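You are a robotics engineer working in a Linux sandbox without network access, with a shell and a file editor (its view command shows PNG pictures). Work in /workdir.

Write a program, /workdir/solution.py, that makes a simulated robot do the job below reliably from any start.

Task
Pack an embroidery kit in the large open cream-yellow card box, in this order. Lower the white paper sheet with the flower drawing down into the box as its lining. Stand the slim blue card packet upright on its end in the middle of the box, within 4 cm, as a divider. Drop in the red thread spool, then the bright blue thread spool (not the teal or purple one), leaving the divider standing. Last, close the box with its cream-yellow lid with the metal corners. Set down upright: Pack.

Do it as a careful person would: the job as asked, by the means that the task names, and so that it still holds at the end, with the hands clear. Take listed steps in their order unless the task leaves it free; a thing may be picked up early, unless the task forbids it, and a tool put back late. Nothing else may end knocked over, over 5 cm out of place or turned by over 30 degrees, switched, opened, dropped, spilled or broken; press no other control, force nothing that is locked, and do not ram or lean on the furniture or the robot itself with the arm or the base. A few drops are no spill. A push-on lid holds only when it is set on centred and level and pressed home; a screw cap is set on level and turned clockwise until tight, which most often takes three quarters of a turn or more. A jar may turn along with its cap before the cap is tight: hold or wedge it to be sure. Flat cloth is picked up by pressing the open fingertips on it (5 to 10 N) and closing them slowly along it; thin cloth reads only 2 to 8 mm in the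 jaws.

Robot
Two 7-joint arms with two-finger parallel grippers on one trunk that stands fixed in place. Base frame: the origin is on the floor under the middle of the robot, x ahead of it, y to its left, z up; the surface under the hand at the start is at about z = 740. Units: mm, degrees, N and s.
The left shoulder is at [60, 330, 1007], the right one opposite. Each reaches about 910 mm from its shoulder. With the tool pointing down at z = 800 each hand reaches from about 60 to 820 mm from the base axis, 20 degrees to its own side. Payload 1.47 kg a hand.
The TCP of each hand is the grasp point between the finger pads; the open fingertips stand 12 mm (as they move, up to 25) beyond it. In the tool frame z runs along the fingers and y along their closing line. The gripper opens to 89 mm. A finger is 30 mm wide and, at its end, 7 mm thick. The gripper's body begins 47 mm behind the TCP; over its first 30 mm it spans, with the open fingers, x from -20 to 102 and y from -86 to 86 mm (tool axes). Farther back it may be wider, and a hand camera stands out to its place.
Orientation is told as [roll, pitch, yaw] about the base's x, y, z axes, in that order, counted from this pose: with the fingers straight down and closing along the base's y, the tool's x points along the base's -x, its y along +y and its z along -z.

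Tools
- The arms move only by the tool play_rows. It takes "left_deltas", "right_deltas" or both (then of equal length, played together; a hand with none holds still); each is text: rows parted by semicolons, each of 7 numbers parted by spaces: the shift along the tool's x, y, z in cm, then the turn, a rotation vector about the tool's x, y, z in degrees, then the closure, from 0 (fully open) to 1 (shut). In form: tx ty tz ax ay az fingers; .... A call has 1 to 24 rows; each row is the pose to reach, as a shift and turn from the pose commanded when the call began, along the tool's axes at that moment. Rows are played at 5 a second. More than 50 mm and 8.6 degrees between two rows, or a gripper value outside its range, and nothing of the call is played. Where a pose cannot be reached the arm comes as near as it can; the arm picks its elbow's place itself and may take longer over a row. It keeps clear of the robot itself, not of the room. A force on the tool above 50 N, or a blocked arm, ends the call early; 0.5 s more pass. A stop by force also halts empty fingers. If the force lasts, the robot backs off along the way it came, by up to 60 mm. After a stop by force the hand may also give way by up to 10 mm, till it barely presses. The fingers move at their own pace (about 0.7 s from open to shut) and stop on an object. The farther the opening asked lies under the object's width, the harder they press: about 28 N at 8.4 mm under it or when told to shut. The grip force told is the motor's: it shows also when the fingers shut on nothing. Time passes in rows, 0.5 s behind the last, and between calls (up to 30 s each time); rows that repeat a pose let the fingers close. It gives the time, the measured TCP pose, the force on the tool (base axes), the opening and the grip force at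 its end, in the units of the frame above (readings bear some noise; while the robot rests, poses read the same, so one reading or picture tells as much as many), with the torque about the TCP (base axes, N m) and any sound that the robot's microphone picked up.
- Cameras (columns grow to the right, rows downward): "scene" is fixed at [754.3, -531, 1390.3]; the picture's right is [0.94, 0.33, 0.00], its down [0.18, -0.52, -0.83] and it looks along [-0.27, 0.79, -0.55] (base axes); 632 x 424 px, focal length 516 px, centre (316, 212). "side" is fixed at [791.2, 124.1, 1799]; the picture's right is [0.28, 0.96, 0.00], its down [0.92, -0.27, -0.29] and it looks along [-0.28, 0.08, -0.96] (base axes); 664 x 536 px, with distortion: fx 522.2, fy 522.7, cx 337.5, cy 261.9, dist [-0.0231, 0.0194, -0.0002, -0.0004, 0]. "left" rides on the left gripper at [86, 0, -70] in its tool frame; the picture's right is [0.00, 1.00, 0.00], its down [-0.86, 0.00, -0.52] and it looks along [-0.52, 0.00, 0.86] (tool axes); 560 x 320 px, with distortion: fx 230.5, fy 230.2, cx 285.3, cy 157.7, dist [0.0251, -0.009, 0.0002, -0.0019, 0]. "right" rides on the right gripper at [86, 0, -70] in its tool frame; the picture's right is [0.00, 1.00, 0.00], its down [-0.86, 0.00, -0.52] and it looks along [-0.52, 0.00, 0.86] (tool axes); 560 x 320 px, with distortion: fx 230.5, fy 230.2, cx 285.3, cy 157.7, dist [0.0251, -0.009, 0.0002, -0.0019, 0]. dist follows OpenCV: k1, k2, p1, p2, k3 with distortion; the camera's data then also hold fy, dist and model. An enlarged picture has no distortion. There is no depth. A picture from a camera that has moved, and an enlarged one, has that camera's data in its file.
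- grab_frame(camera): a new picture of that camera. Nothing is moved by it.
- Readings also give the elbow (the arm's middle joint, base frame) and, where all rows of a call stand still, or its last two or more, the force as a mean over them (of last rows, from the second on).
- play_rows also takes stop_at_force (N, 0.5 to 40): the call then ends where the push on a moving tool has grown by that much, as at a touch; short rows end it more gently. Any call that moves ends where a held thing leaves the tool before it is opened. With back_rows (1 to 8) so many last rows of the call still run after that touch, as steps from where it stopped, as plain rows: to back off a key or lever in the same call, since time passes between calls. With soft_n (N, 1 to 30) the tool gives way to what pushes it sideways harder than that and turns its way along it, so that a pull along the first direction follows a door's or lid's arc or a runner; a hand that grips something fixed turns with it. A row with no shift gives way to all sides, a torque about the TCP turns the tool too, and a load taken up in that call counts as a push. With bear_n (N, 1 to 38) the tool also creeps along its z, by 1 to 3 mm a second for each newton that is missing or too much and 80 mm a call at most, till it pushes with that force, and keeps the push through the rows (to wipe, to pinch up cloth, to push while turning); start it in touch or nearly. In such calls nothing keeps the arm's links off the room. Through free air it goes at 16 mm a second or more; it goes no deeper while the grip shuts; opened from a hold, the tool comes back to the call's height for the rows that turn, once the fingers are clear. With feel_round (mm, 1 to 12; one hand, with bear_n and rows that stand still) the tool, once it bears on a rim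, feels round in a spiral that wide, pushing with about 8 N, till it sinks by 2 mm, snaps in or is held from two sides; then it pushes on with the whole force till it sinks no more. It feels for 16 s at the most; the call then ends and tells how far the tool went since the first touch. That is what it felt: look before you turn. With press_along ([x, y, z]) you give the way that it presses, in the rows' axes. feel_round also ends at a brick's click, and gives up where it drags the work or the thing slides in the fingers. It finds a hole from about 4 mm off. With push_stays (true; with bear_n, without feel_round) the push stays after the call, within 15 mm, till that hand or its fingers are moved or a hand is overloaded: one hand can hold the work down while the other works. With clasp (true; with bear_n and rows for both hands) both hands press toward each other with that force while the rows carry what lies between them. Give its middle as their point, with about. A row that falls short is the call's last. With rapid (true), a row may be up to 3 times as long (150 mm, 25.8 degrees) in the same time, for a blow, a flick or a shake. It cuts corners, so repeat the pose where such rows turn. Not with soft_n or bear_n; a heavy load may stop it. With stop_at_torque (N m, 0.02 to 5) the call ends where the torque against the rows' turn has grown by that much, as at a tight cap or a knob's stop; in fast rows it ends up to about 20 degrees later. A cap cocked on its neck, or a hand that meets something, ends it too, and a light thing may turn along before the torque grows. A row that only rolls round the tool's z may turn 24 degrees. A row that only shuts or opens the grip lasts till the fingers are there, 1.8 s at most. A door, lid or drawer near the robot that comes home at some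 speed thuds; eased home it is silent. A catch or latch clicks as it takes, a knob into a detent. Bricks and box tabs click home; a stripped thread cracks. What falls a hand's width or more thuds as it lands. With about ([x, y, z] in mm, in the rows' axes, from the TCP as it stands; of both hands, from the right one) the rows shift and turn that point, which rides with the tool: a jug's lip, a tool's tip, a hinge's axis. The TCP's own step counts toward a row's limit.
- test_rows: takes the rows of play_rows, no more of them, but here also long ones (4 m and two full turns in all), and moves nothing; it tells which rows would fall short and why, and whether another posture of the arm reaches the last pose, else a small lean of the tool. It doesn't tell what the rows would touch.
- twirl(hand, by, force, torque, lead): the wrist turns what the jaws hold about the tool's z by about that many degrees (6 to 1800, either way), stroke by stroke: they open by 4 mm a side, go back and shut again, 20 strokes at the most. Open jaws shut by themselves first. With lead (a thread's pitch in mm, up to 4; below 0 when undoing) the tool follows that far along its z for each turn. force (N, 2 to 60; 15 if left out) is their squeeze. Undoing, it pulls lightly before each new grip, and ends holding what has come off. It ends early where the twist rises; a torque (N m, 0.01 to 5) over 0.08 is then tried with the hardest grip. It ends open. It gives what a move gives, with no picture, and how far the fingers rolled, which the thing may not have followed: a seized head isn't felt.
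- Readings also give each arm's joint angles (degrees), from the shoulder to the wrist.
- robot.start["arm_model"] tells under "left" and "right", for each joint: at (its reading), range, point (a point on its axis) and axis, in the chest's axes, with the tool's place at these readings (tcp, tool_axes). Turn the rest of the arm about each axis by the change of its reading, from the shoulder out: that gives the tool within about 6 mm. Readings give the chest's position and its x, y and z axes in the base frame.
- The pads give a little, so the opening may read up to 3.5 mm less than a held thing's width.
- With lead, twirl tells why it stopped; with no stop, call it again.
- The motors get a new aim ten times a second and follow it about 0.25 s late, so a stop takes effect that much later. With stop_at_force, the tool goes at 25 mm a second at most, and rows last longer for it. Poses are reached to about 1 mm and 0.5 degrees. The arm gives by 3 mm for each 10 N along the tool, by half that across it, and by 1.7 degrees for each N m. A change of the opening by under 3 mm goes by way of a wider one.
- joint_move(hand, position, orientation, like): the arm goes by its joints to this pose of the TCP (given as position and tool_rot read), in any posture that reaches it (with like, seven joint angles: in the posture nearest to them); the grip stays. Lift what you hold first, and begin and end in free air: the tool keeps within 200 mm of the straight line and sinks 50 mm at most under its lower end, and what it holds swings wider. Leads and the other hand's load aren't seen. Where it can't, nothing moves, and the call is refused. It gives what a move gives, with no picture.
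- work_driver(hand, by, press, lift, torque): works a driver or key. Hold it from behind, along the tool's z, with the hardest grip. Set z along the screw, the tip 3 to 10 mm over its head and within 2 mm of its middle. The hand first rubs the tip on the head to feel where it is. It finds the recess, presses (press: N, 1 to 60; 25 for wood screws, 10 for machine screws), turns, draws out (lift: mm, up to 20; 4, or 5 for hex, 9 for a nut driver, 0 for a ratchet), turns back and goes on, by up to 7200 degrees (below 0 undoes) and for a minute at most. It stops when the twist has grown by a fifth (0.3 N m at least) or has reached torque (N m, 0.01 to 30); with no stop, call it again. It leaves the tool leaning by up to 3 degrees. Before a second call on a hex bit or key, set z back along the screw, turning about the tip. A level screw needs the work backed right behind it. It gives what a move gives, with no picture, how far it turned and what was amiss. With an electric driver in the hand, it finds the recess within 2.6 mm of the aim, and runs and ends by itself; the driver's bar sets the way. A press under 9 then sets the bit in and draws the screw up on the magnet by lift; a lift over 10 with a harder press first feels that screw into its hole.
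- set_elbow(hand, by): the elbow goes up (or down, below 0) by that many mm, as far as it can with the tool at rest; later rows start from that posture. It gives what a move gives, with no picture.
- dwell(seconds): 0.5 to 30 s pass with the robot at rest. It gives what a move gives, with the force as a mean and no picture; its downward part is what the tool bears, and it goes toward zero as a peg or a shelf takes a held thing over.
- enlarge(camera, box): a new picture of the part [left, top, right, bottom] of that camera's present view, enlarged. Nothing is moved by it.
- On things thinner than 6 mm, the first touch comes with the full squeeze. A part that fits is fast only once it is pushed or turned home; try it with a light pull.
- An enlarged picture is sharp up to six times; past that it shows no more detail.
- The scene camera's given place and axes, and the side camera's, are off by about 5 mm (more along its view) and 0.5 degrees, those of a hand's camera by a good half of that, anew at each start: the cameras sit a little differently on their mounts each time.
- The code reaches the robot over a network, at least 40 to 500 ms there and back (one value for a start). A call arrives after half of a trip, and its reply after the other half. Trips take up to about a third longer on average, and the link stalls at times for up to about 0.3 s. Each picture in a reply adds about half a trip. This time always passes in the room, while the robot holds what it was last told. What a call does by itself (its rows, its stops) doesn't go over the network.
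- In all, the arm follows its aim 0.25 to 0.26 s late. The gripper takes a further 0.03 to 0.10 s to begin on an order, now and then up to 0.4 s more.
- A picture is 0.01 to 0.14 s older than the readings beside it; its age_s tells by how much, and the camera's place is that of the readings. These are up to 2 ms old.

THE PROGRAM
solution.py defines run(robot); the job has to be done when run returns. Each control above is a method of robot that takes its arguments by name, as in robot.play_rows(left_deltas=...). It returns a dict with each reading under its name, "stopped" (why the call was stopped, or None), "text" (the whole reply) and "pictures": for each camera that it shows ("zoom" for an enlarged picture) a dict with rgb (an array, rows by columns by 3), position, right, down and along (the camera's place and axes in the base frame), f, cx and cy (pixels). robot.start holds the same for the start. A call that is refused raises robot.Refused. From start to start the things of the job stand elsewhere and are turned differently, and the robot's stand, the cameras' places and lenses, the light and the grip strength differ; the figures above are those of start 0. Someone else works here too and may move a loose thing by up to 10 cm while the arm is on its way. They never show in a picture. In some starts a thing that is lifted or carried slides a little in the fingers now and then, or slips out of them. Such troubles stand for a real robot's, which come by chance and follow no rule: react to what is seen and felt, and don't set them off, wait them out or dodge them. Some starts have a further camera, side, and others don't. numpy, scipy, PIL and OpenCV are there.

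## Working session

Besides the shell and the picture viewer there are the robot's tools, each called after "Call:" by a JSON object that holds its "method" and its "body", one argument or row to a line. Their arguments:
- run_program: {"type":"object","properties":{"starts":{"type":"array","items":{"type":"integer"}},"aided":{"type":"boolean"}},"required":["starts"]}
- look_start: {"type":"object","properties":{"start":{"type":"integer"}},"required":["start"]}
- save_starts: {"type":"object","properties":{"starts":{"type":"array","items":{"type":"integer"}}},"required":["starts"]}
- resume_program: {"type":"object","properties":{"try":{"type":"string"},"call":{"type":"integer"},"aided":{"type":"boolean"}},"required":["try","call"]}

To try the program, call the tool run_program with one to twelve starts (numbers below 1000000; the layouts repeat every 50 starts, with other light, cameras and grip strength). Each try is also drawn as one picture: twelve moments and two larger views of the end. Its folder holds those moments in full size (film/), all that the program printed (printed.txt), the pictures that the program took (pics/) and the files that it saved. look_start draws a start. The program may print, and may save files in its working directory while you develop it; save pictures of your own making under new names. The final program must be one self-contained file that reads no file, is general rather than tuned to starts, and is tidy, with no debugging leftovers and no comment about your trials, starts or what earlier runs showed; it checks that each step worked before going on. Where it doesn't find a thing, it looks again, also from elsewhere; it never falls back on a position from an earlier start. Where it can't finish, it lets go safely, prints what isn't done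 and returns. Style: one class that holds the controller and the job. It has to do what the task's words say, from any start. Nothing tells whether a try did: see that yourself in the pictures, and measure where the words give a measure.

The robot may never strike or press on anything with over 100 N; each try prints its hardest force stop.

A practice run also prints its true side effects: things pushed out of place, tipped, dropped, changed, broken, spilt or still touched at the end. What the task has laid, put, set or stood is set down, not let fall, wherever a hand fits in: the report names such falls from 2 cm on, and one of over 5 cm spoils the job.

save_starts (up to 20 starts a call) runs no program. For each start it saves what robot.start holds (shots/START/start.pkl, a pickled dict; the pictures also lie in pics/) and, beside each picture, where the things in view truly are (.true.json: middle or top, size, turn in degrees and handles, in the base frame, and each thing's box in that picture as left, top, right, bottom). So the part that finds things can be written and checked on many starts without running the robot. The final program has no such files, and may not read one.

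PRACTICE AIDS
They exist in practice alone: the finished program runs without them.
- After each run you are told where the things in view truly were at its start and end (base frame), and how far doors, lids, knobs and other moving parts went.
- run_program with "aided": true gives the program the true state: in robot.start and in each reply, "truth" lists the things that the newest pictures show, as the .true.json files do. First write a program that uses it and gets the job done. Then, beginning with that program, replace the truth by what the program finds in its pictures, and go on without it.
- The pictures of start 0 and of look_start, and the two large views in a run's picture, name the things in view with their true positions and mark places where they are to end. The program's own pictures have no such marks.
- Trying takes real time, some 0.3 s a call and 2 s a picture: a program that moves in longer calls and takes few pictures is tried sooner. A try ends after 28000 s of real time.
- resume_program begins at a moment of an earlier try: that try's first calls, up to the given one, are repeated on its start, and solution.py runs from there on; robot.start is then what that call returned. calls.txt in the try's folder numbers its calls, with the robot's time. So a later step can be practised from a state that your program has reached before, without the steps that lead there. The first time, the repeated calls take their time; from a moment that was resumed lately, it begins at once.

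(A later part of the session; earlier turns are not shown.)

```bash
cd /workdir && ls && wc -l src/*.py dev_aided.py && cat src/00_head.py src/10_arm.py
```

```text
base.py
dev_aided.py
dev_x1.py
ed.py
exp1.py
exp2.py
exp3.py
exp4.py
exp5.py
exp6.py
exp7.py
exp8.py
kin.py
m.png
mont.py
pics
runs
shots
show.py
solution.py
src
start0
startid.py
summ.py
t1.py
t2.py
t3.py
t4.py
t5.py
t6.py
tile.py
   80 src/00_head.py
  194 src/10_arm.py
   33 src/20_eye.py
  163 src/30_job.py
  137 src/40_lid.py
   15 src/50_run.py
   67 dev_aided.py
  689 total
"""Packs an embroidery kit: lining sheet, divider, red spool, blue spool, lid.

Lengths are in mm, angles in degrees, forces in N, all in the base frame.
A pose is a position and a rotation matrix. The left hand places the contents;
both hands clasp the lid between them.
"""
from itertools import product
from types import SimpleNamespace as Record

import cv2
import numpy as np
from scipy.optimize import least_squares
from scipy.spatial.transform import Rotation

UP = np.array([0.0, 0.0, 1.0])
DOWNWARD = np.diag([1.0, -1.0, -1.0])


def vec(*values):
    return np.array(values, float)


def unit(v):
    return v / max(np.linalg.norm(v), 1e-9)


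def turned(rotation_vector):
    return Rotation.from_rotvec(rotation_vector, degrees=True).as_matrix()


def yawed(angle):
    c, s = np.cos(np.radians(angle)), np.sin(np.radians(angle))
    return np.array([[c, -s, 0.0], [s, c, 0.0], [0.0, 0.0, 1.0]])


def azimuth(v):
    return np.degrees(np.arctan2(v[1], v[0]))


def wrapped(angle, period=360):
    return (angle + period / 2) % period - period / 2


def excess(value, limit, scale):
    """A cost that is zero up to the limit and grows with the square beyond it."""
    return (max(value - limit, 0.0) / scale) ** 2


class KitPacker:
    """The controller and the job."""

    HANDS = ("left", "right")
    TABLE = 740.0
    FLOOR = 744.0
    RIM = 864.0
    WALL = 3.0
    TRAVEL = 990.0
    OPEN = 89.0
    REACH = 628.0
    SQUEEZE = 16.0
    CLASP_GAP = 64.0
    SPOOLS = ("red spool", "blue spool")
    SIZE = {
        "box": vec(230, 299, 124),
        "lid": vec(238, 307, 32),
        "sheet": vec(105, 148, 1),
        "packet": vec(44, 20, 110),
        "red spool": vec(56, 30, 30),
        "blue spool": vec(56, 30, 30),
    }

    def __init__(self, robot):
        self.robot = robot
        self.state = dict(robot.start)
        self.gap = {hand: self.OPEN for hand in self.HANDS}
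        chest = np.array(robot.start["chest position"], float)
        self.shoulder = {hand: chest + robot.start["arm_model"][hand]["point"][0] for hand in self.HANDS}
        self.things = {}
        self.done = []

    # ------------------------------------------------------------------ the arms

    def call(self, control, **arguments):
        reply = getattr(self.robot, control)(**arguments)
        self.state.update(reply)
        return reply

    def pose(self, hand):
        turn = Rotation.from_euler("xyz", self.state[hand + "_tool_rot"], degrees=True).as_matrix()
        return np.array(self.state[hand + "_position"], float), turn @ yawed(180) @ DOWNWARD

    def force(self, hand):
        return np.array(self.state[hand + "_ft_force"], float)

    @staticmethod
    def tool(heading, pitch=0.0):
        """Fingers down, the camera's side facing the heading, the fingers pitched toward that side."""
        return yawed(heading) @ DOWNWARD @ turned([0, pitch, 0])

    @staticmethod
    def lean_and_heading(R):
        """Splits a tool rotation into its lean from the vertical (a rotation vector) and its heading."""
        axis = np.cross(-UP, R[:, 2])
        lean = unit(axis) * np.degrees(np.arctan2(np.linalg.norm(axis), -R[2, 2]))
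        return lean, azimuth(turned(-lean) @ R[:, 0])

    def posture(self, hand, p, R):
        """Shoulder-to-wrist distance, wrist roll and wrist bend at a pose, with the elbow up."""
        upper, fore, kink = 297.7, 351.2, np.radians(12.75)
        z = R[:, 2]
        flange = p - 247 * z - self.shoulder[hand]
        forearm = unit(flange)
        for _ in range(4):
            offset = unit(forearm - (forearm @ z) * z)
            wrist = flange - 76 * offset
            distance = np.linalg.norm(wrist)
            line = wrist / distance
            dip = kink + np.arccos(np.clip((fore**2 + distance**2 - upper**2) / (2 * fore * distance), -1, 1))
            forearm = line * np.cos(dip) + unit(line[2] * line - UP) * np.sin(dip)
        return distance, azimuth(offset @ R), np.degrees(np.arccos(np.clip(forearm @ z, -1, 1)))

    def strain(self, hand, p, R):
        """A cost that grows as a pose nears the arm's limits."""
        distance, roll, bend = self.posture(hand, p, R)
        return (excess(distance, 600, 10) + excess(distance, 636, 1) + excess(-distance, -260, 15)
                + excess(abs(roll), 135, 10) + excess(abs(roll), 166, 1) + excess(-bend, -22, 5))

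    def within_reach(self, hand, p, R):
        """The rotation, leaned away from the shoulder as far as it takes to reach the position."""
        axis = unit(np.cross(p - self.shoulder[hand], UP))
        for lean in range(45):
            leaned = turned(axis * lean) @ R
            if self.posture(hand, p, leaned)[0] <= self.REACH:
                break
        return leaned

    def line(self, hand, p, R, gap, step):
        """Rows from the present pose to another one, turning the way that the wrist's range allows."""
        p0, R0 = self.pose(hand)
        lean0, heading0 = self.lean_and_heading(R0)
        lean, heading = self.lean_and_heading(R)
        turn = wrapped(heading - heading0)
        if abs(turn) > 5 or np.linalg.norm((p - p0)[:2]) > 50:
            roll = self.state[hand + "_joint angles"][6] * (1 if hand == "left" else -1)
            roll += turn - wrapped(azimuth(p - self.shoulder[hand]) - azimuth(p0 - self.shoulder[hand]))
            turn += 360 * round((self.posture(hand, p, R)[1] - roll) / 360)
        count = max(np.linalg.norm(p - p0) / step, np.hypot(turn, np.linalg.norm(lean - lean0)) / 7.5, 1)
        return [(p0 + (p - p0) * k, turned(lean0 + (lean - lean0) * k) @ self.tool(heading0 + turn * k), gap)
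                for k in np.linspace(0, 1, int(np.ceil(count)) + 1)[1:]]

    def play(self, rows, pivot=None, **options):
        """Plays (position, rotation, opening) rows for each hand given; tells why the call stopped.

        With a pivot, the positions are those of that point, which rides with both hands.
        """
        if pivot is not None:
            p, R = self.pose("right")
            options["about"] = [float(value) for value in (pivot - p) @ R]
        for hand, poses in rows.items():
            p0, R0 = self.pose(hand)
            p0 = p0 if pivot is None else pivot
            options[hand + "_deltas"] = ";".join(
                " ".join("%.4f" % value for value in (
                    *((p - p0) @ R0 / 10), *Rotation.from_matrix(R0.T @ R).as_rotvec(degrees=True),
                    1 - gap / self.OPEN))
                for p, R, gap in poses)
            self.gap[hand] = poses[-1][2]
        return self.call("play_rows", **options)["stopped"]

    def move(self, goals, gap=None, step=40.0, **options):
        """Moves the hands straight to their (position, rotation) goals; tells why they stopped short."""
        for _ in range(6):
            rows = {hand: self.line(hand, p, R, self.gap[hand] if gap is None else gap, step)
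                    for hand, (p, R) in goals.items()}
            count = max(map(len, rows.values()))
            stopped = self.play({hand: (poses + poses[-1:] * count)[:min(count, 24)]
                                 for hand, poses in rows.items()}, **options)
            if stopped:
                return stopped
            if count <= 24 and all(np.linalg.norm(self.pose(hand)[0] - goals[hand][0]) < 6 for hand in goals):
                return None
        raise RuntimeError("an arm cannot reach where it has to go")

    def go(self, p, R=None, hand="left", **options):
        return self.move({hand: (p, self.pose(hand)[1] if R is None else R)}, **options)

    def grip(self, gap, rows=1, hand="left"):
        """Brings the fingers to an opening in so many rows, with the hand at rest."""
        p, R = self.pose(hand)
        self.play({hand: [(p, R, g) for g in np.linspace(self.gap[hand], gap, rows + 1)[1:]] + [(p, R, gap)]})

    def rise(self, height, hand="left", **options):
        p, R = self.pose(hand)
        if p[2] < height - 5:
            p[2] = height
            return self.go(p, self.within_reach(hand, p, R), hand, **options)
        return None

    def travel(self, p, R, hand="left", **options):
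        """Goes up, across and down to a pose, leaning the tool where the arm is too short otherwise."""
        here = self.pose(hand)[0]
        stopped = None
        if np.linalg.norm((p - here)[:2]) > 30 or (self.pose(hand)[1].T @ R).trace() < 2.8:
            stopped = self.rise(self.TRAVEL, hand, **options)
            if p[2] < self.TRAVEL and not stopped:
                above = vec(p[0], p[1], self.TRAVEL)
                stopped = self.go(above, self.within_reach(hand, above, R), hand, **options)
        return stopped or self.go(p, self.within_reach(hand, p, R), hand, **options)

    def park(self, hand):
        side = 1 if hand == "left" else -1
        self.travel(vec(430, 440 * side, 1120), self.tool(15 * side, 15), hand, gap=self.OPEN)

    # ------------------------------------------------------------------ room for the hand

    @staticmethod
    def fingertip(gap):
        """How far the fingertips stand beyond the TCP at an opening."""
        return np.interp(gap, [20, 36, 45, 54, 62, 70, 80, 89], [25, 24.4, 23.5, 22.3, 20.8, 18.8, 15.8, 12.2])

    def hand_points(self, gap):
        """Points on the gripper, its camera and the wrist, in the tool frame."""
        tip, knuckle = self.fingertip(gap), gap / 2 + 14
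        elbow, low = np.interp(gap, [0, 45, 89], [54, 73, 87]), np.interp(gap, [0, 45, 89], [-32, -40, -50])
        blocks = [(-15, 15, gap / 2, knuckle, -25, tip), (-15, 15, knuckle, (knuckle + elbow) / 2, low, low + 15),
                  (-15, 15, elbow - 1, elbow, low - 40, low), (-38, 38, 0, 53, -150, -47), (-57, -33, 0, 17, -123, -83),
                  (76, 110, 0, 14, -98, -63), (38, 80, 0, 8, -120, -88)]
        points = np.array([point for block in blocks for point in product(
            *(np.linspace(a, b, 2 + int((b - a) / spacing)) for a, b, spacing in
              zip(block[::2], block[1::2], (14, 14, 30))))])
        return np.vstack([points, points * vec(1, -1, 1)])

    def prisms(self, without=(), hollow=False):
        """The known things as upright prisms (middle, turn, half sizes, top); the box solid or as walls."""
        prisms = []
        for name, thing in self.things.items():
            if name in without or name == "sheet":
                continue
            turn = yawed(thing.yaw)
            half = np.abs(turn.T @ thing.R) @ self.SIZE[name] / 2
            if name == "box" and hollow:
                for axis, sign in product((0, 1), (-1, 1)):
                    middle = thing.p + turn[:, axis] * sign * (half[axis] - self.WALL + 200)
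                    prisms.append((middle, turn, vec(200, 200), self.RIM))
            else:
                prisms.append((thing.p, turn, half[:2] + (vec(12, 0) if name == "lid" else 0), thing.p[2] + half[2]))
        return prisms

    @staticmethod
    def clearance(points, prisms):
        """The least distance from points to prisms; below zero where they overlap."""
        least = 99.0
        for middle, turn, half, top in prisms:
            beyond = np.column_stack([np.abs((points - middle) @ turn[:, :2]) - half, points[:, 2] - top])
            distance = np.linalg.norm(np.maximum(beyond, 0), axis=1) + np.minimum(beyond.max(axis=1), 0)
            least = min(least, distance.min())
        return least

    def choose(self, options, points, prisms, what):
        """The cheapest of some left-hand poses, counting their own cost, strain and the room for the tool's points."""
        best, least = None, 150.0
        for option in sorted(options, key=lambda option: option.cost):
            if option.cost >= least:
                break
            cost = option.cost + self.strain("left", option.p, option.R)
            if cost < least:
                room = self.clearance(option.p + points @ option.R.T, prisms)
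                cost += excess(-room, -16, 3) + excess(-room, -6, 0.6)
                if cost < least:
                    best, least = Record(**{**vars(option), "cost": cost, "room": room}), cost
        if best is None:
            raise RuntimeError("the hand has no room to " + what)
        return best
```

```bash
cd /workdir && cat src/20_eye.py src/30_job.py
```

```text
    # ------------------------------------------------------------------ looking

    def view_pose(self, hand, target, distance, slant=0.0, swivel=0.0):
        """A pose whose camera has the target a little above the middle of its picture."""
        heading = azimuth(target - self.shoulder[hand]) + swivel
        for pitch in np.arange(21 + slant, 70, 3):
            R = self.tool(heading, pitch)
            p = target - R @ (vec(86, 0, -70) + distance * vec(-0.358, 0, 0.934))
            if self.posture(hand, p, R)[0] <= self.REACH:
                break
        return p, R

    def picture(self, camera):
        return self.call("grab_frame", camera=camera)["pictures"][camera]

    def survey(self):
        for target, distance in ((vec(470, 440, 760), 470), (vec(680, 150, 800), 470), (vec(380, -20, 835), 420)):
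            self.travel(*self.view_pose("left", target, distance), gap=0)
            self.spot(list(self.SIZE), "survey")

    def see(self, name):
        """Looks for a thing from where the hand is; tells how far it is from where it was."""
        before = self.things[name]
        if not self.spot([name], name):
            self.find(name)
            return np.inf
        return np.linalg.norm(self.things[name].p - before.p) + abs(wrapped(self.things[name].yaw - before.yaw, 180))

    def find(self, name):
        self.travel(*self.view_pose("left", self.things[name].p, 400))
        if not self.spot([name], "find"):
            raise RuntimeError("the %s is not to be seen" % name)

    # ------------------------------------------------------------------ the contents

    def in_box(self, name):
        box, thing = self.things["box"], self.things[name]
        return bool(np.all(np.abs((thing.p - box.p) @ box.R)[:2] < self.SIZE["box"][:2] / 2) and thing.p[2] < self.RIM - 40)

    def box_point(self, x, y, height):
        box = self.things["box"]
        return vec(box.p[0], box.p[1], height) + box.R @ vec(x, y, 0)

    def hover(self, name, plan, height, **options):
        """Brings the hand over a planned pose, planning anew until the named thing stays where it was."""
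        for _ in range(5):
            chosen = plan()
            stopped = self.travel(chosen.p + UP * height(chosen), chosen.R, **options)
            if stopped:
                return None
            if self.see(name) < 15:
                again = plan()
                if np.linalg.norm(again.p - chosen.p) < 30 and (again.R.T @ chosen.R).trace() > 2.8:
                    return again
        raise RuntimeError("the %s does not stay in one place" % name)

    def descend(self, p, R, guarded, **options):
        """Goes down to a pose, the last part gently and stopping at a touch; tells whether it got there."""
        return not (self.go(p + UP * guarded, self.within_reach("left", p + UP * guarded, R), step=20, **options)
                    or self.go(p, R, step=5, stop_at_force=6))

    def plan_pinch(self):
        sheet = self.things["sheet"]
        options = [Record(p=sheet.p + yawed(sheet.yaw) @ vec(shift, 0, 13), R=self.tool(sheet.yaw + flip + skew),
                          cost=(shift / 8) ** 2 + (skew / 6) ** 2)
                   for flip, skew, shift in product((0, 180), range(-24, 25, 6), range(-24, 25, 6))]
        return self.choose(options, self.hand_points(self.OPEN), self.prisms(), "pinch the sheet")

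    def pinch(self, grasp, gap):
        """Presses the open fingertips on the sheet and gathers it into a loose bow, which leaves no fold."""
        if not self.descend(grasp.p + UP * 7, grasp.R, 25):
            return False
        if not self.go(grasp.p - UP * 13, grasp.R, step=3, stop_at_force=3):
            return False
        p, R = self.pose("left")
        self.play({"left": [(p, R, self.OPEN)] * 2}, bear_n=8)
        p, R = self.pose("left")
        self.play({"left": [(p + UP * (self.fingertip(g) - self.fingertip(self.OPEN)), R, g)
                            for g in np.linspace(self.OPEN, gap, 11)[1:]]}, bear_n=8)
        p, R = self.pose("left")
        self.play({"left": [(p + UP * z, R, gap - 22 * np.interp(z, [6, 14, 24, 45], [0, 0.25, 0.55, 1]))
                            for z in (3, 6, 10, 14, 19, 24, 30, 36, 45, 60, 80)]})
        return True

    def plan_lining(self, hold, skew):
        box = self.things["box"]
        options = []
        for turn, pitch, x, y in product(range(0, 360, 15), (0, 10, 15, 20), (-20, -10, 0, 10, 20), (-24, 0, 24)):
            R = self.tool(box.yaw + turn, pitch)
            middle = self.box_point(x, y, self.FLOOR + 27 + 0.6 * pitch)
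            options.append(Record(p=middle - yawed(box.yaw + turn) @ hold, R=R, cost=(
                (wrapped(turn + skew, 180) / 10) ** 2 + (pitch / 10) ** 2 + (x / 10) ** 2 + (y / 24) ** 2)))
        return self.choose(options, self.hand_points(self.OPEN), self.prisms(hollow=True), "lower the sheet into the box")

    def line_box(self):
        for gap in (56, 52, 46, 40):
            grasp = self.hover("sheet", self.plan_pinch, lambda grasp: 130, gap=self.OPEN)
            if grasp and self.pinch(grasp, gap):
                hold = (self.things["sheet"].p - grasp.p) @ yawed(azimuth(grasp.R[:, 0])) * vec(1, 1, 0)
                skew = self.things["sheet"].yaw - azimuth(grasp.R[:, 0])
                self.rise(self.TRAVEL, step=20)
                self.spot([], "held sheet")
                place = self.hover("box", lambda: self.plan_lining(hold, skew), lambda place: self.TRAVEL - place.p[2], step=25)
                if place:
                    self.descend(place.p + UP * 48, place.R, 30)
                    p, R = self.pose("left")
                    self.play({"left": [(p - UP * z, R, gap) for z, gap in zip(
                        (0, 2, 6, 12, 18, 24, 30, 36, 42, 48), (41, 47, 52, 57, 62, 67, 72, 78, 84, 89))]}, stop_at_force=8)
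            self.rise(self.TRAVEL, gap=self.OPEN)
            self.see("sheet")
            if self.in_box("sheet"):
                return
        raise RuntimeError("the sheet does not get into the box")

    def plan_divider(self, pitch, hold):
        box = self.things["box"]
        options = [Record(p=self.box_point(0, 0, self.FLOOR) - yawed(box.yaw + turn) @ hold,
                          R=self.tool(box.yaw + turn, pitch), cost=(wrapped(turn, 180) / 20) ** 2)
                   for turn in range(0, 360, 10)]
        return self.choose(options, self.hand_points(60), self.prisms(("packet",), hollow=True), "stand the packet in the box")

    def plan_packet(self):
        packet = self.things["packet"]
        options = []
        for pitch in (0, 5, 10, 15, 20, -10):
            hold = vec(0, 0, -93)
            try:
                cost = self.plan_divider(pitch, hold).cost + (pitch / 12) ** 2
            except RuntimeError:
                continue
            options += [Record(p=packet.p + UP * 38, R=self.tool(packet.yaw + flip, pitch), cost=cost, pitch=pitch, hold=hold)
                        for flip in (0, 180)]
        return self.choose(options, self.hand_points(70), self.prisms(("packet",), self.in_box("packet")), "grasp the packet")

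    def holds(self, width):
        return abs(self.state["left_opening"] - width) < 7 and self.state["left_gripper_force"] > 8

    def stand_divider(self):
        for _ in range(4):
            grasp = self.hover("packet", self.plan_packet, lambda grasp: 90, gap=70)
            if grasp and self.descend(grasp.p, grasp.R, 50):
                self.grip(14, rows=6)
                self.grip(0)
                if self.holds(20) and not self.rise(self.TRAVEL, step=20):
                    self.spot([], "held packet")
                    place = self.hover("box", lambda: self.plan_divider(grasp.pitch, grasp.hold),
                                       lambda place: self.TRAVEL - place.p[2], step=25)
                    if place and self.descend(place.p + UP * 12, place.R, 30):
                        self.go(place.p - UP * 12, place.R, step=1.5, stop_at_force=3)
            self.grip(30, rows=6)
            self.grip(60, rows=2)
            self.rise(self.TRAVEL - 40, step=20)
            self.see("packet")
            if self.in_box("packet"):
                return
        raise RuntimeError("the packet does not stand in the box")

    def plan_spool(self, name):
        spool = self.things[name]
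        options = []
        for flip, pitch, gap in product((0, 180), (0, 10, 20, -10, 30), (56,)):
            R = self.tool(spool.yaw + flip, pitch)
            depth = -R[2, 2] * self.fingertip(26) + abs(R[2, 0]) * 15
            p = spool.p + UP * (depth - 12.5)
            options.append(Record(p=p - R[:, 2] * vec(1, 1, 0) * 10, R=R, cost=((pitch - 8) / 10) ** 2))
        return self.choose(options, self.hand_points(56), self.prisms((name,), self.in_box(name)), "grasp the " + name)

    def plan_drop(self, name):
        box = self.things["box"]
        options = []
        for x, y, turn, pitch, fall in product((-60, -30, 0, 30, 60), (-95, -80, -65, 65, 80, 95), range(0, 360, 15),
                                               (0, 15, 30), (0, 15, 30)):
            options.append(Record(p=self.box_point(x, y, self.FLOOR + 31 + 0.3 * pitch + fall), R=self.tool(box.yaw + turn, pitch),
                                  cost=(pitch / 15) ** 2 + (fall / 10) ** 2 + (x / 60) ** 2 + ((abs(y) - 85) / 20) ** 2))
        points = np.vstack([self.hand_points(42), list(product((-30, 0, 30), (-15, 15), (0, 28)))])
        return self.choose(options, points, self.prisms((name,), hollow=True), "put the %s into the box" % name)

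    def drop_spool(self, name):
        for _ in range(4):
            grasp = self.hover(name, lambda: self.plan_spool(name), lambda grasp: 110, gap=56)
            if grasp and self.descend(grasp.p, grasp.R, 45):
                self.grip(22, rows=4)
                self.grip(0)
                if self.holds(27) and not self.rise(self.TRAVEL, step=25):
                    self.spot([], "held spool")
                    place = self.hover("box", lambda: self.plan_drop(name), lambda place: self.TRAVEL - place.p[2], step=30)
                    if place:
                        self.descend(place.p, place.R, 110)
            self.grip(24)
            self.grip(42, rows=4)
            self.rise(self.TRAVEL, step=20)
            self.see(name)
            if self.in_box(name):
                return
        raise RuntimeError("the %s does not get into the box" % name)
```

```bash
cd /workdir && cat src/40_lid.py src/50_run.py dev_aided.py; cat ed.py show.py
```

```text
    # ------------------------------------------------------------------ the lid
    # A lid pose is the middle of its skirt's lower edge and its rotation.

    def clasp_poses(self, plan, gap):
        """Both hands' poses in the lid's frame, the left one on the side with that azimuth."""
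        poses = {}
        for hand, outward in zip(self.HANDS, (plan.side, plan.side + 180)):
            R = turned(yawed(plan.side) @ vec(-plan.lean, 0, 0)) @ self.tool(outward + 180, plan.pitch)
            touch = (yawed(outward) @ vec(self.SIZE["lid"][plan.side // 90 % 2] / 2 + gap, 0, 18)
                     + yawed(plan.side) @ vec(0, plan.offset, 0))
            poses[hand] = (touch - R @ vec(15, 0, self.fingertip(self.CLASP_GAP)), R)
        return poses

    @staticmethod
    def riding(poses, p, R):
        return {hand: (p + R @ q, R @ Q) for hand, (q, Q) in poses.items()}

    def plan_clasp(self):
        lid, box = self.things["lid"], self.things["box"]
        start, end = lid.p - lid.R[:, 2] * 16, self.box_point(0, 0, self.RIM + 30)
        points, prisms = self.hand_points(self.CLASP_GAP), self.prisms(("lid",))
        nearest = wrapped(box.yaw - lid.yaw, 180)
        options = []
        turns = [turn for turn in (nearest - 180, nearest, nearest + 180) if abs(turn) < 125]
        for side, (offset, lean), pitch, turn in product(
                (0, 90, 180, 270), ((-25, 0), (0, 0), (25, 0), (30, 5), (40, 9), (55, 10)), (15, 22, 30), turns):
            plan = Record(side=side, offset=offset, lean=lean, pitch=pitch, turn=turn)
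            poses = self.clasp_poses(plan, 0)
            way = [(start, lid.R)] + [(vec(*(start + (end - start) * k)[:2], end[2]), yawed(lid.yaw + turn * k))
                                      for k in np.linspace(0, 1, 4)]
            strain = sum(max(self.strain(hand, *self.riding(poses, *pose)[hand]) for pose in way) for hand in self.HANDS)
            room = min(self.clearance(p + points @ R.T, prisms)
                       for p, R in self.riding(self.clasp_poses(plan, 8), start, lid.R).values())
            plan.cost = strain + (offset / 35) ** 2 + (lean / 10) ** 2 + ((pitch - 22) / 8) ** 2 + excess(-room, -8, 2)
            options.append(plan)
        return min(options, key=lambda option: option.cost)

    def squeeze(self):
        across = unit(self.pose("left")[0] - self.pose("right")[0])
        return (self.force("left") - self.force("right")) @ across / 2

    def hand_marks(self):
        return np.vstack([p + 60 * np.vstack([R.T, -R.T]) for p, R in map(self.pose, self.HANDS)])

    def clasped_lid(self, clasp):
        """The lid's pose, from where the hands that clasp it are now."""
        marks = self.hand_marks()
        middle, held = marks.mean(axis=0), clasp.marks.mean(axis=0)
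        R = Rotation.align_vectors(marks - middle, clasp.marks - held)[0].as_matrix()
        return middle - R @ held, R

    def carry(self, clasp, p, R, step=15.0, turn=2.0, **options):
        """Takes the clasped lid straight to a pose; tells why it stopped short."""
        while True:
            p0, R0 = self.clasped_lid(clasp)
            swing = Rotation.from_matrix(R @ R0.T).as_rotvec(degrees=True)
            count = int(np.ceil(max(np.linalg.norm(p - p0) / step, np.linalg.norm(swing) / turn, 1)))
            parts = np.linspace(0, 1, count + 1)[1:11]
            rows = {hand: [(p0 + (p - p0) * k, turned(swing * k) @ self.pose(hand)[1], self.CLASP_GAP) for k in parts]
                    for hand in self.HANDS}
            stopped = self.play(rows, p0, bear_n=self.SQUEEZE, clasp=True, **options)
            miss = self.clasped_lid(clasp)[0] - rows["left"][-1][0]
            self.note("carry", self.clasped_lid(clasp)[0], miss, self.squeeze(), self.force("left") + self.force("right"), np.linalg.norm(self.pose("left")[0] - self.pose("right")[0]), stopped)
            if self.squeeze() < self.SQUEEZE / 3:
                return "the lid is not held"
            if stopped or np.linalg.norm(miss) > 8 or (count > 10 and np.linalg.norm(miss) > 5 * step):
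                return stopped or "the arms fall short"
            if count <= 10:
                return None

    def take_lid(self):
        for hand in self.HANDS:
            self.travel(*self.view_pose(hand, self.box_point(0, 0, self.RIM), 330), hand)
            self.spot(["box"], "box for lid", hand)
            self.park(hand)
        plan = self.plan_clasp()
        self.note(plan)
        for gap, height in ((25, 150), (14, 45), (9, 0)):
            lid = self.things["lid"]
            base = lid.p - lid.R[:, 2] * 16
            goals = self.riding(self.clasp_poses(plan, gap), base + UP * height, lid.R)
            self.move({hand: (p, self.within_reach(hand, p, R)) for hand, (p, R) in goals.items()}, gap=self.CLASP_GAP,
                      step=40 if height else 10)
            if height:
                for hand in self.HANDS:
                    self.spot(["lid"], "lid hover", hand)
        self.move(self.riding(self.clasp_poses(plan, 4), base, lid.R), step=5)
        self.play({hand: [(*self.pose(hand), self.CLASP_GAP)] * 8 for hand in self.HANDS}, bear_n=self.SQUEEZE, clasp=True)
        for hand in self.HANDS:
            self.spot(["lid"], "lid clasped", hand)
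        lid = self.things["lid"]
        base = lid.p - lid.R[:, 2] * 16
        across = lid.R @ yawed(plan.side)[:, 0]
        base += across * ((self.pose("left")[0] + self.pose("right")[0]) / 2 - base).dot(across)
        return Record(marks=(self.hand_marks() - base) @ lid.R, yaw=lid.yaw + plan.turn)

    def nest(self, clasp, flip):
        """Hooks one corner of the lid over the box, draws the box into that corner, and lowers the lid."""
        box = self.things["box"]
        level = yawed(clasp.yaw + wrapped(box.yaw - clasp.yaw, 180))
        rim = self.box_point(0, 0, self.RIM)
        x, y = (level[:, axis] * np.sign(level[:, axis] @ vec(-1, flip, 0)) for axis in (0, 1))
        half = self.SIZE["lid"] / 2
        slope = (x / half[0] + y / half[1]) * 9
        tilted = turned(np.degrees(np.cross(UP, slope))) @ level
        corner = x + y
        steps = ((rim + corner * 8 + UP * 30, tilted, dict(step=6, turn=1)),
                 (rim + corner * 8 + UP * 4, tilted, dict(step=3, stop_at_force=6)),
                 (rim - corner * 7 + UP * 4, tilted, dict(step=2.5)),
                 (rim - corner * 7.5 - UP * 13, level, dict(step=1.5, turn=0.5, stop_at_force=8)),
                 (rim - corner * 7 - UP * 33, level, dict(step=2, stop_at_force=8)))
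        for p, R, options in steps:
            stopped = self.carry(clasp, p, R, **options)
            self.spot(["lid", "box"], "nest", "scene")
            if stopped:
                break
        return self.clasped_lid(clasp)[0][2] < self.RIM - 25

    def close_box(self):
        clasp = self.take_lid()
        p, R = self.clasped_lid(clasp)
        stopped = (self.carry(clasp, vec(p[0], p[1], self.RIM + 30), R, step=10)
                   or self.carry(clasp, self.box_point(0, 0, self.RIM + 30), yawed(clasp.yaw)))
        if stopped:
            raise RuntimeError(stopped)
        for camera in ("left", "right", "scene"):
            self.spot(["box"], "lid over box", camera)
        seated = self.nest(clasp, -1)
        self.note("seated", seated)
        across = unit(self.pose("left")[0] - self.pose("right")[0])
        self.move({hand: (self.pose(hand)[0] + across * sign * 14, self.pose(hand)[1])
                   for hand, sign in zip(self.HANDS, (1, -1))}, step=4)
        for hand in self.HANDS:
            self.rise(self.TRAVEL, hand)
        self.park("right")
        self.find("lid")

    # ------------------------------------------------------------------ the job

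    def work(self):
        self.park("right")
        self.survey()
        self.line_box()
        self.stand_divider()
        for name in self.SPOOLS:
            self.drop_spool(name)
        self.close_box()
        self.park("left")


def run(robot):
    KitPacker(robot).work()

import pickle, time, traceback
NAMES={'cream storage box':'box','cream storage box lid':'lid','pattern sheet':'sheet','bead pack':'packet'}
class Dev(KitPacker):
    def __init__(s,robot):
        super().__init__(robot); s.log=open('log.txt','w'); s.n=0; s.truth={}; s.raw={}; s.calls=0
        s.read(robot.start)
    def note(s,*a):
        with np.printoptions(precision=1,suppress=True,linewidth=200):
            print('%6.1f'%s.state['t'],*[round(float(v),1) if isinstance(v,(float,np.floating)) else v for v in a],file=s.log,flush=True)
    def read(s,rep):
        tr=rep.get('truth')
        if not tr: return set()
        seen=set(); sp=[]
        for t in (tr['things'] if isinstance(tr,dict) else tr):
            if 'top' in t: continue
            if t['name']=='thread spool':
                if t['centre'][0]<860 and abs(t['size'][2]-56)<1.5 and abs(t['size'][0]-30)<1.5: sp.append(t)
            elif t['name'] in NAMES: s.put(NAMES[t['name']],t); seen.add(NAMES[t['name']])
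        if len(sp)==2:
            for n,t in zip(s.SPOOLS,sp): s.put(n,t); seen.add(n)
        elif len(sp)==1 and 'red spool' in s.truth:
            n=min(s.SPOOLS,key=lambda n:np.linalg.norm(s.truth[n].p-sp[0]['centre']))
            if getattr(s,'cur',None) in s.SPOOLS and np.linalg.norm(s.truth[n].p-sp[0]['centre'])>8: n=s.cur
            s.put(n,sp[0]); seen.add(n)
        return seen
    def put(s,n,t):
        p=np.array(t['centre'],float)
        if n=='sheet':
            c=np.array(t['corners']); e=c[0]-c[3]+c[1]-c[2]; yaw=azimuth(e); p=np.r_[c.mean(0)[:2],c[:,2].min()]; tilt=t['top_z']-p[2]
        elif n in s.SPOOLS: yaw=-(t['yaw']+90); tilt=t['tilt']
        else: yaw=t['yaw']; tilt=t['tilt']
        old=s.truth.get(n)
        if old is None or np.linalg.norm(old.p-p)>2.5 or (n not in s.SPOOLS and abs(wrapped(old.yaw-yaw))>2.5) or abs(old.tilt-tilt)>2.5: s.note('   TRUE',n,p,yaw,'tilt',tilt)
        s.truth[n]=Record(p=p,yaw=yaw,R=yawed(yaw),tilt=tilt); s.raw[n]=t
    def call(s,control,**a):
        rep=super().call(control,**a); s.calls+=1
        s.seen=s.read(rep)
        if rep.get('stopped') and 'as much as was asked' not in rep['stopped'] or rep.get('stopped') and control=='play_rows' and a.get('stop_at_force',0)>3: s.note('  stop',rep['stopped'][:90],s.pose('left')[0],s.force('left'),'open',s.state['left_opening'])
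        for line in rep.get('text','').split('\n'):
            if any(w in line.lower() for w in ('sound','heard','short','thud')): s.note('  text',line[:160])
        return rep
    def choose(s,o,g,pr,what):
        t=time.process_time(); b=super().choose(o,g,pr,what)
        if what!='stand the packet in the box' or s.gap['left']==0:
            l,h=s.lean_and_heading(b.R); s.note(' plan',what,b.p,'head',h,'lean',np.linalg.norm(l),'cost',b.cost,'room',b.room,np.array(s.posture('left',b.p,b.R)),'cpu',time.process_time()-t)
        return b
    def keep(s,pic,cam,tag):
        s.n+=1
        pickle.dump(dict(pic=pic,cam=cam,tag=tag,truth={k:vars(v) for k,v in s.truth.items()},raw=s.raw,seen=s.seen,state={k:v for k,v in s.state.items() if k not in('pictures','arm_model','truth','text')}),open('v%02d_%s_%s.pkl'%(s.n,tag.replace(' ','-'),cam),'wb'))
    def spot(s,names,tag,cam='left'):
        pic=s.picture(cam); s.keep(pic,cam,tag)
        h=cam if cam in s.HANDS else 'left'
        s.note('look',tag,cam,'call',s.calls,s.pose(h)[0],'open',s.state[h+'_opening'],'q',np.round(s.state[h+'_joint angles']).astype(int))
        ok=True
        for n in names:
            if n in s.seen or tag=='survey' and n in s.truth: s.things[n]=s.truth[n]
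            else: ok=False
        return ok
    def drop_spool(s,n):
        s.cur=n; super().drop_spool(n); s.cur=None
def run(robot):
    d=Dev(robot)
    try: d.work()
    except Exception as e:
        d.note(traceback.format_exc()); print('FAILED',repr(e))
    print('end t',d.state['t'])
def sub(f,a,b,n=1):
    f=f if '/' in f or f.startswith('dev') else 'src/'+f
    s=open(f).read(); assert a in s,(f,a); open(f,'w').write(s.replace(a,b) if n==0 else s.replace(a,b,n))
def between(f,a,b,new):
    f=f if '/' in f or f.startswith('dev') else 'src/'+f
    s=open(f).read(); i=s.index(a); j=s.index(b,i+1) if b else len(s); open(f,'w').write(s[:i]+new+s[j:])
import sys,pickle,cv2,numpy as np
n=int(sys.argv[1]); ims=[]
for f in sys.argv[2:]:
    d=pickle.load(open(f,'rb')); im=cv2.resize(d['pic']['rgb'][:,:,::-1].copy(),(480,274),interpolation=cv2.INTER_AREA)
    cv2.putText(im,f.split('_start')[-1][:-4],(3,12),0,0.4,(0,0,255),1); ims.append(im)
while len(ims)%n: ims.append(ims[0]*0)
cv2.imwrite('/workdir/m.png',np.vstack([np.hstack(ims[i:i+n]) for i in range(0,len(ims),n)]))
```

```bash
cd /workdir && ls runs; ls runs/012_start2 | head -60; python3 - <<'E'
import glob
print(len(glob.glob('runs/01[12]_*/v*.pkl')))
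E
cat runs/012_start2/log.txt | cut -c1-170 | head -90
```

```text
003_start0
004_start0
005_start2
006_start2
007_start2
008_start0
008_start1
008_start2
008_start3
008_start4
008_start5
008_start6
008_start8
009_start0
010_start10
010_start2
010_start9
011_start0
011_start20
011_start38
011_start9
012_start1
012_start10
012_start14
012_start18
012_start2
012_start23
012_start3
012_start30
012_start33
012_start39
012_start5
012_start7
013_start5
014_start5
015_start5
016_start5
017_start5
calls.txt
film
film.png
log.txt
pics
printed.txt
solution.py
v01_survey_left.pkl
v02_survey_left.pkl
v03_survey_left.pkl
v04_sheet_left.pkl
v05_held-sheet_left.pkl
v06_box_left.pkl
v07_sheet_left.pkl
v08_packet_left.pkl
v09_held-packet_left.pkl
v10_box_left.pkl
v11_packet_left.pkl
v12_red-spool_left.pkl
v13_held-spool_left.pkl
v14_box_left.pkl
v15_red-spool_left.pkl
v16_blue-spool_left.pkl
v17_held-spool_left.pkl
v18_box_left.pkl
v19_blue-spool_left.pkl
v20_box-for-lid_left.pkl
v21_box-for-lid_right.pkl
v22_lid-hover_left.pkl
v23_lid-hover_right.pkl
v24_lid-hover_left.pkl
v25_lid-hover_right.pkl
v26_lid-clasped_left.pkl
v27_lid-clasped_right.pkl
v28_lid-over-box_left.pkl
v29_lid-over-box_right.pkl
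v30_lid-over-box_scene.pkl
v31_nest_scene.pkl
v32_nest_scene.pkl
v33_nest_scene.pkl
v34_nest_scene.pkl
v35_nest_scene.pkl
v36_find_left.pkl
549
   0.0    TRUE sheet [480.  199.8 740. ] 4.1 tilt 1.0
   0.0    TRUE box [741.  58. 802.] -1.0 tilt 0
   0.0    TRUE packet [493. 566. 795.] 110.0 tilt 0
   0.0    TRUE lid [ 430. -100.  835.] 0.0 tilt 0
   0.0    TRUE red spool [450. 350. 755.] 15.0 tilt 90
   0.0    TRUE blue spool [450. 430. 755.] 15.0 tilt 90
  12.6 look survey left call 4 [ 416.6  425.  1133.6] open 0.1 q [-11 -37  -2 129  -2  67   2]
  16.8 look survey left call 6 [ 627.1  165.7 1176.5] open 0.1 q [ 4  8 14 80 -2 71  2]
  19.9 look survey left call 8 [ 340.9   25.4 1156.6] open 0.1 q [ 16 -31  22 119  15  70 -13]
  19.9  plan pinch the sheet [480.  199.8 753. ] head 4.1 lean 0.0 cost 0.0 room 37.6 [363.8  21.3  27. ] cpu 0.0
  24.9 look sheet left call 11 [479.4 198.5 881.4] open 89.1 q [ -2   1  19 131   0  48  22]
  24.9  plan pinch the sheet [480.  199.8 753. ] head 4.1 lean 0.0 cost 0.0 room 37.6 [363.8  21.3  27. ] cpu 0.0
  32.6    TRUE sheet [480.5 199.5 740. ] 3.8 tilt 5.0
  35.5    TRUE sheet [481.8 198.5 740. ] 3.8 tilt 30.0
  39.4    TRUE sheet [482. 200. 772.] 4.4 tilt 73.0
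  41.9    TRUE sheet [483.  198.8 925. ] 4.7 tilt 74.0
  41.9 look held sheet left call 19 [481.5 198.5 989.7] open 33.3 q [ -1  -6  17 120   2  66  20]
  41.9  plan lower the sheet into the box [741.  58. 780.] head -1.0 lean 15.0 cost 2.3 room 22.7 [600.4  27.4  42.6] cpu 0.0
  46.1    TRUE sheet [748.2  57.8 951. ] -0.7 tilt 63.0
  46.1 look box left call 21 [739.1  58.1 991.3] open 33.3 q [ 15  45  16  54 -18  68  29]
  46.1  plan lower the sheet into the box [741.  58. 780.] head -1.0 lean 15.0 cost 2.3 room 22.7 [600.4  27.4  42.6] cpu 0.0
  49.3    TRUE sheet [752.8  60.2 815. ] -2.3 tilt 63.0
  51.4    TRUE sheet [750.8  60.  786. ] -2.0 tilt 63.0
  54.9    TRUE sheet [755.5  56.  740. ] 76.1 tilt 18.0
  57.1 look sheet left call 26 [740.5  56.2 988.1] open 88.7 q [ 16  46  16  53 -19  67  29]
  57.1  plan grasp the packet [493. 566. 833.] head 110.0 lean 15.0 cost 1.6 room 99.0 [419.9 102.7  43.6] cpu 0.0
  63.3 look packet left call 29 [492.2 567.7 924.2] open 70.1 q [-12   7 -12 117 -16  56  96]
  63.3  plan grasp the packet [493. 566. 833.] head 110.0 lean 15.0 cost 1.6 room 99.0 [419.9 102.7  43.6] cpu 0.0
  75.8    TRUE packet [493. 568. 953.] 110.0 tilt 1
  75.8 look held packet left call 35 [493.5 564.8 991.1] open 19.8 q [-13   3  -9 111 -16  66  94]
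  75.8  plan stand the packet in the box [741.  58. 837.] head -1.0 lean 15.0 cost 0.1 room 52.3 [602.5  26.5  48.4] cpu 0.0
  82.1    TRUE packet [747.  57. 944.] -1.0 tilt 3
  82.1 look box left call 37 [741.8  57.2 987.6] open 19.8 q [ 16  46  15  53 -18  67  29]
  82.1  plan stand the packet in the box [741.  58. 837.] head 0.0 lean 15.0 cost 0.1 room 52.3 [602.9  27.7  48.7] cpu 0.0
  84.9    TRUE packet [744.  58. 838.] 0.0 tilt 1
  87.2    TRUE sheet [755.5  56.2 740. ] 76.2 tilt 10.0
  87.2    TRUE packet [744.  59. 805.] 0.0 tilt 1
  89.5    TRUE sheet [755.   56.8 740. ] 76.7 tilt 6.0
  89.5    TRUE packet [744.  58. 800.] 0.0 tilt 1
  96.7 look packet left call 44 [739.5  58.1 948.9] open 59.5 q [ 15  48  16  55 -19  66  31]
  96.7  plan grasp the red spool [450.  350.  767.3] head 15.0 lean 0.0 cost 0.6 room 20.3 [314.6  12.1  25.8] cpu 0.0
 103.5 look red spool left call 48 [451.6 348.7 878.4] open 55.4 q [-10  -7   7 141   2  47  11]
 103.5  plan grasp the red spool [450.  350.  767.3] head 15.0 lean 0.0 cost 0.6 room 20.3 [314.6  12.1  25.8] cpu 0.0
 111.5    TRUE red spool [447. 350. 755.] 5.0 tilt 90
 115.6    TRUE red spool [447. 350. 979.] 56.0 tilt 90
 115.6 look held spool left call 54 [449.5 350.  990.1] open 29.4 q [-12 -16   8 130   3  66   9]
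 115.6  plan put the red spool into the box [711. 138. 790.] head -105.0 lean 0.0 cost 8.4 room 8.8 [603.5 -88.6  60.3] cpu 3.1
 124.0    TRUE red spool [713. 141. 979.] -76.0 tilt 90
 124.0 look box left call 56 [711.4 138.  989.3] open 29.4 q [  6  44  21  53 -15  81 -82]
 124.0  plan put the red spool into the box [711. 138. 790.] head -105.0 lean 0.0 cost 8.4 room 8.8 [603.5 -88.6  60.3] cpu 3.5
 131.2    TRUE red spool [712. 142. 890.] -224.0 tilt 90
 136.8    TRUE red spool [712. 140. 780.] -209.0 tilt 90
 140.5    TRUE red spool [712. 140. 759.] 24.0 tilt 90
 143.4 look red spool left call 62 [712.6 136.3 989.1] open 41.6 q [  6  44  21  54 -15  80 -82]
 143.4  plan grasp the blue spool [450.  430.  767.3] head 15.0 lean 0.0 cost 0.6 room 99.0 [326.7   0.6  26.6] cpu 0.0
 149.9 look blue spool left call 65 [450.7 430.9 876.6] open 55.6 q [-17  -5   3 139   0  46   0]
 149.9  plan grasp the blue spool [450.  430.  767.3] head 15.0 lean 0.0 cost 0.6 room 99.0 [326.7   0.6  26.6] cpu 0.0
 162.3    TRUE blue spool [453. 431. 976.] -197.0 tilt 90
 162.3 look held spool left call 71 [450.1 430.3 989. ] open 29.8 q [-19 -14   5 128   1  66   0]
 162.3  plan put the blue spool into the box [771.  123.  794.5] head -60.0 lean 15.0 cost 26.8 room 4.8 [621.5 -53.7  53.6] cpu 6.8
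 174.0    TRUE blue spool [776. 116. 977.] -44.0 tilt 110
 174.0 look box left call 73 [771.4 121.5 988. ] open 29.8 q [  4  47  19  53  -3  64 -45]
 174.0  plan put the blue spool into the box [771.  123.  794.5] head -60.0 lean 15.0 cost 26.8 room 4.8 [621.5 -53.7  53.6] cpu 6.3
 184.3    TRUE blue spool [774. 117. 895.] -37.0 tilt 106
 189.8    TRUE blue spool [774. 117. 784.] -32.0 tilt 105
 193.3    TRUE blue spool [775. 114. 759.] -8.0 tilt 90
 196.2 look blue spool left call 79 [770.6 122.2 989.7] open 42.4 q [  4  47  18  52  -3  66 -45]
 199.1 look box for lid left call 81 [ 688.9   77.9 1099. ] open 42.4 q [14 25 11 70 -6 65  3]
 206.8 look box for lid right call 84 [ 682.7   25.1 1095.6] open 88.9 q [ 17  34  22  60 -14  65   6]
 211.2 namespace(side=90, offset=30, lean=5, pitch=22, turn=0.0, cost=0.9846938775510203)
 215.6 look lid hover left call 87 [ 401.9   97.6 1001.6] open 64.2 q [ 36 -23  -8 139  18  50 -74]
 215.6 look lid hover right call 88 [ 397.7 -300.8 1002.2] open 64.0 q [ 17 -32 -22 142  12  65 -98]
 218.5 look lid hover left call 90 [397.7  88.7 895. ] open 64.2 q [ 40 -13  -9 149  28  32 -83]
 218.5 look lid hover right call 91 [ 399.9 -290.1  893.8] open 64.0 q [  21  -23  -26  154   17   46 -106]
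 225.5 look lid clasped left call 95 [399.5  74.7 850.2] open 64.9 q [ 43  -4  -9 148  38  24 -90]
 225.5 look lid clasped right call 96 [ 399.8 -274.3  851.2] open 64.4 q [  26  -17  -27  157   24   36 -111]
 229.3    TRUE lid [ 430. -100.  908.] 0.0 tilt 0
 229.3 carry [430.1 -99.9 892.8] [-0.9 -0.1 -1.2] 14.8 [-0.5 -1.5 -2.2] 349.1 None
 232.2    TRUE lid [562. -35. 909.] 0.0 tilt 0
 232.2 carry [561.2 -35.  893.8] [ 1.6 -0.9  0.5] 14.6 [ 0.5 -0.1 -1. ] 349.3 None
 235.2    TRUE lid [691.  31. 909.] 0.0 tilt 0
 235.2 carry [690.1  30.5 893.6] [ 0.4 -0.9 -0.4] 15.7 [ 1.2 -0.8 -1.4] 348.9 None
 236.9    TRUE lid [742.  58. 909.] 0.0 tilt 0
 236.9 carry [741.2  58.4 894.5] [0.2 0.4 0.5] 15.6 [ 0.8  0.6 -0.7] 348.8 None
 236.9 look lid over box left call 101 [709.4 232.8 924.6] open 64.2 q [  15   36  -18   79   35   66 -104]
 236.9 look lid over box right call 102 [ 710.2 -116.   925.8] open 64.4 q [ 23  39 -16  74  34  63 -94]
 236.9 look lid over box scene call 103 [709.4 232.8 924.6] open 64.2 q [  15   36  -18   79   35   66 -104]
 240.8    TRUE lid [733.  50. 908.] 0.0 tilt 5
 240.8 carry [733.6  50.5 892.9] [ 0.6  0.5 -1.1] 15.1 [ 0.3  0.3 -1.2] 348.9 None
 240.8 look nest scene call 105 [699.7 223.1 930.4] open 64.2 q [  19   30  -19   87   32   58 -104]
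```

```bash
cd /workdir && python3 show.py 4 $(ls runs/012_start2/v*.pkl | head -24)
```

```text
(no output)
```

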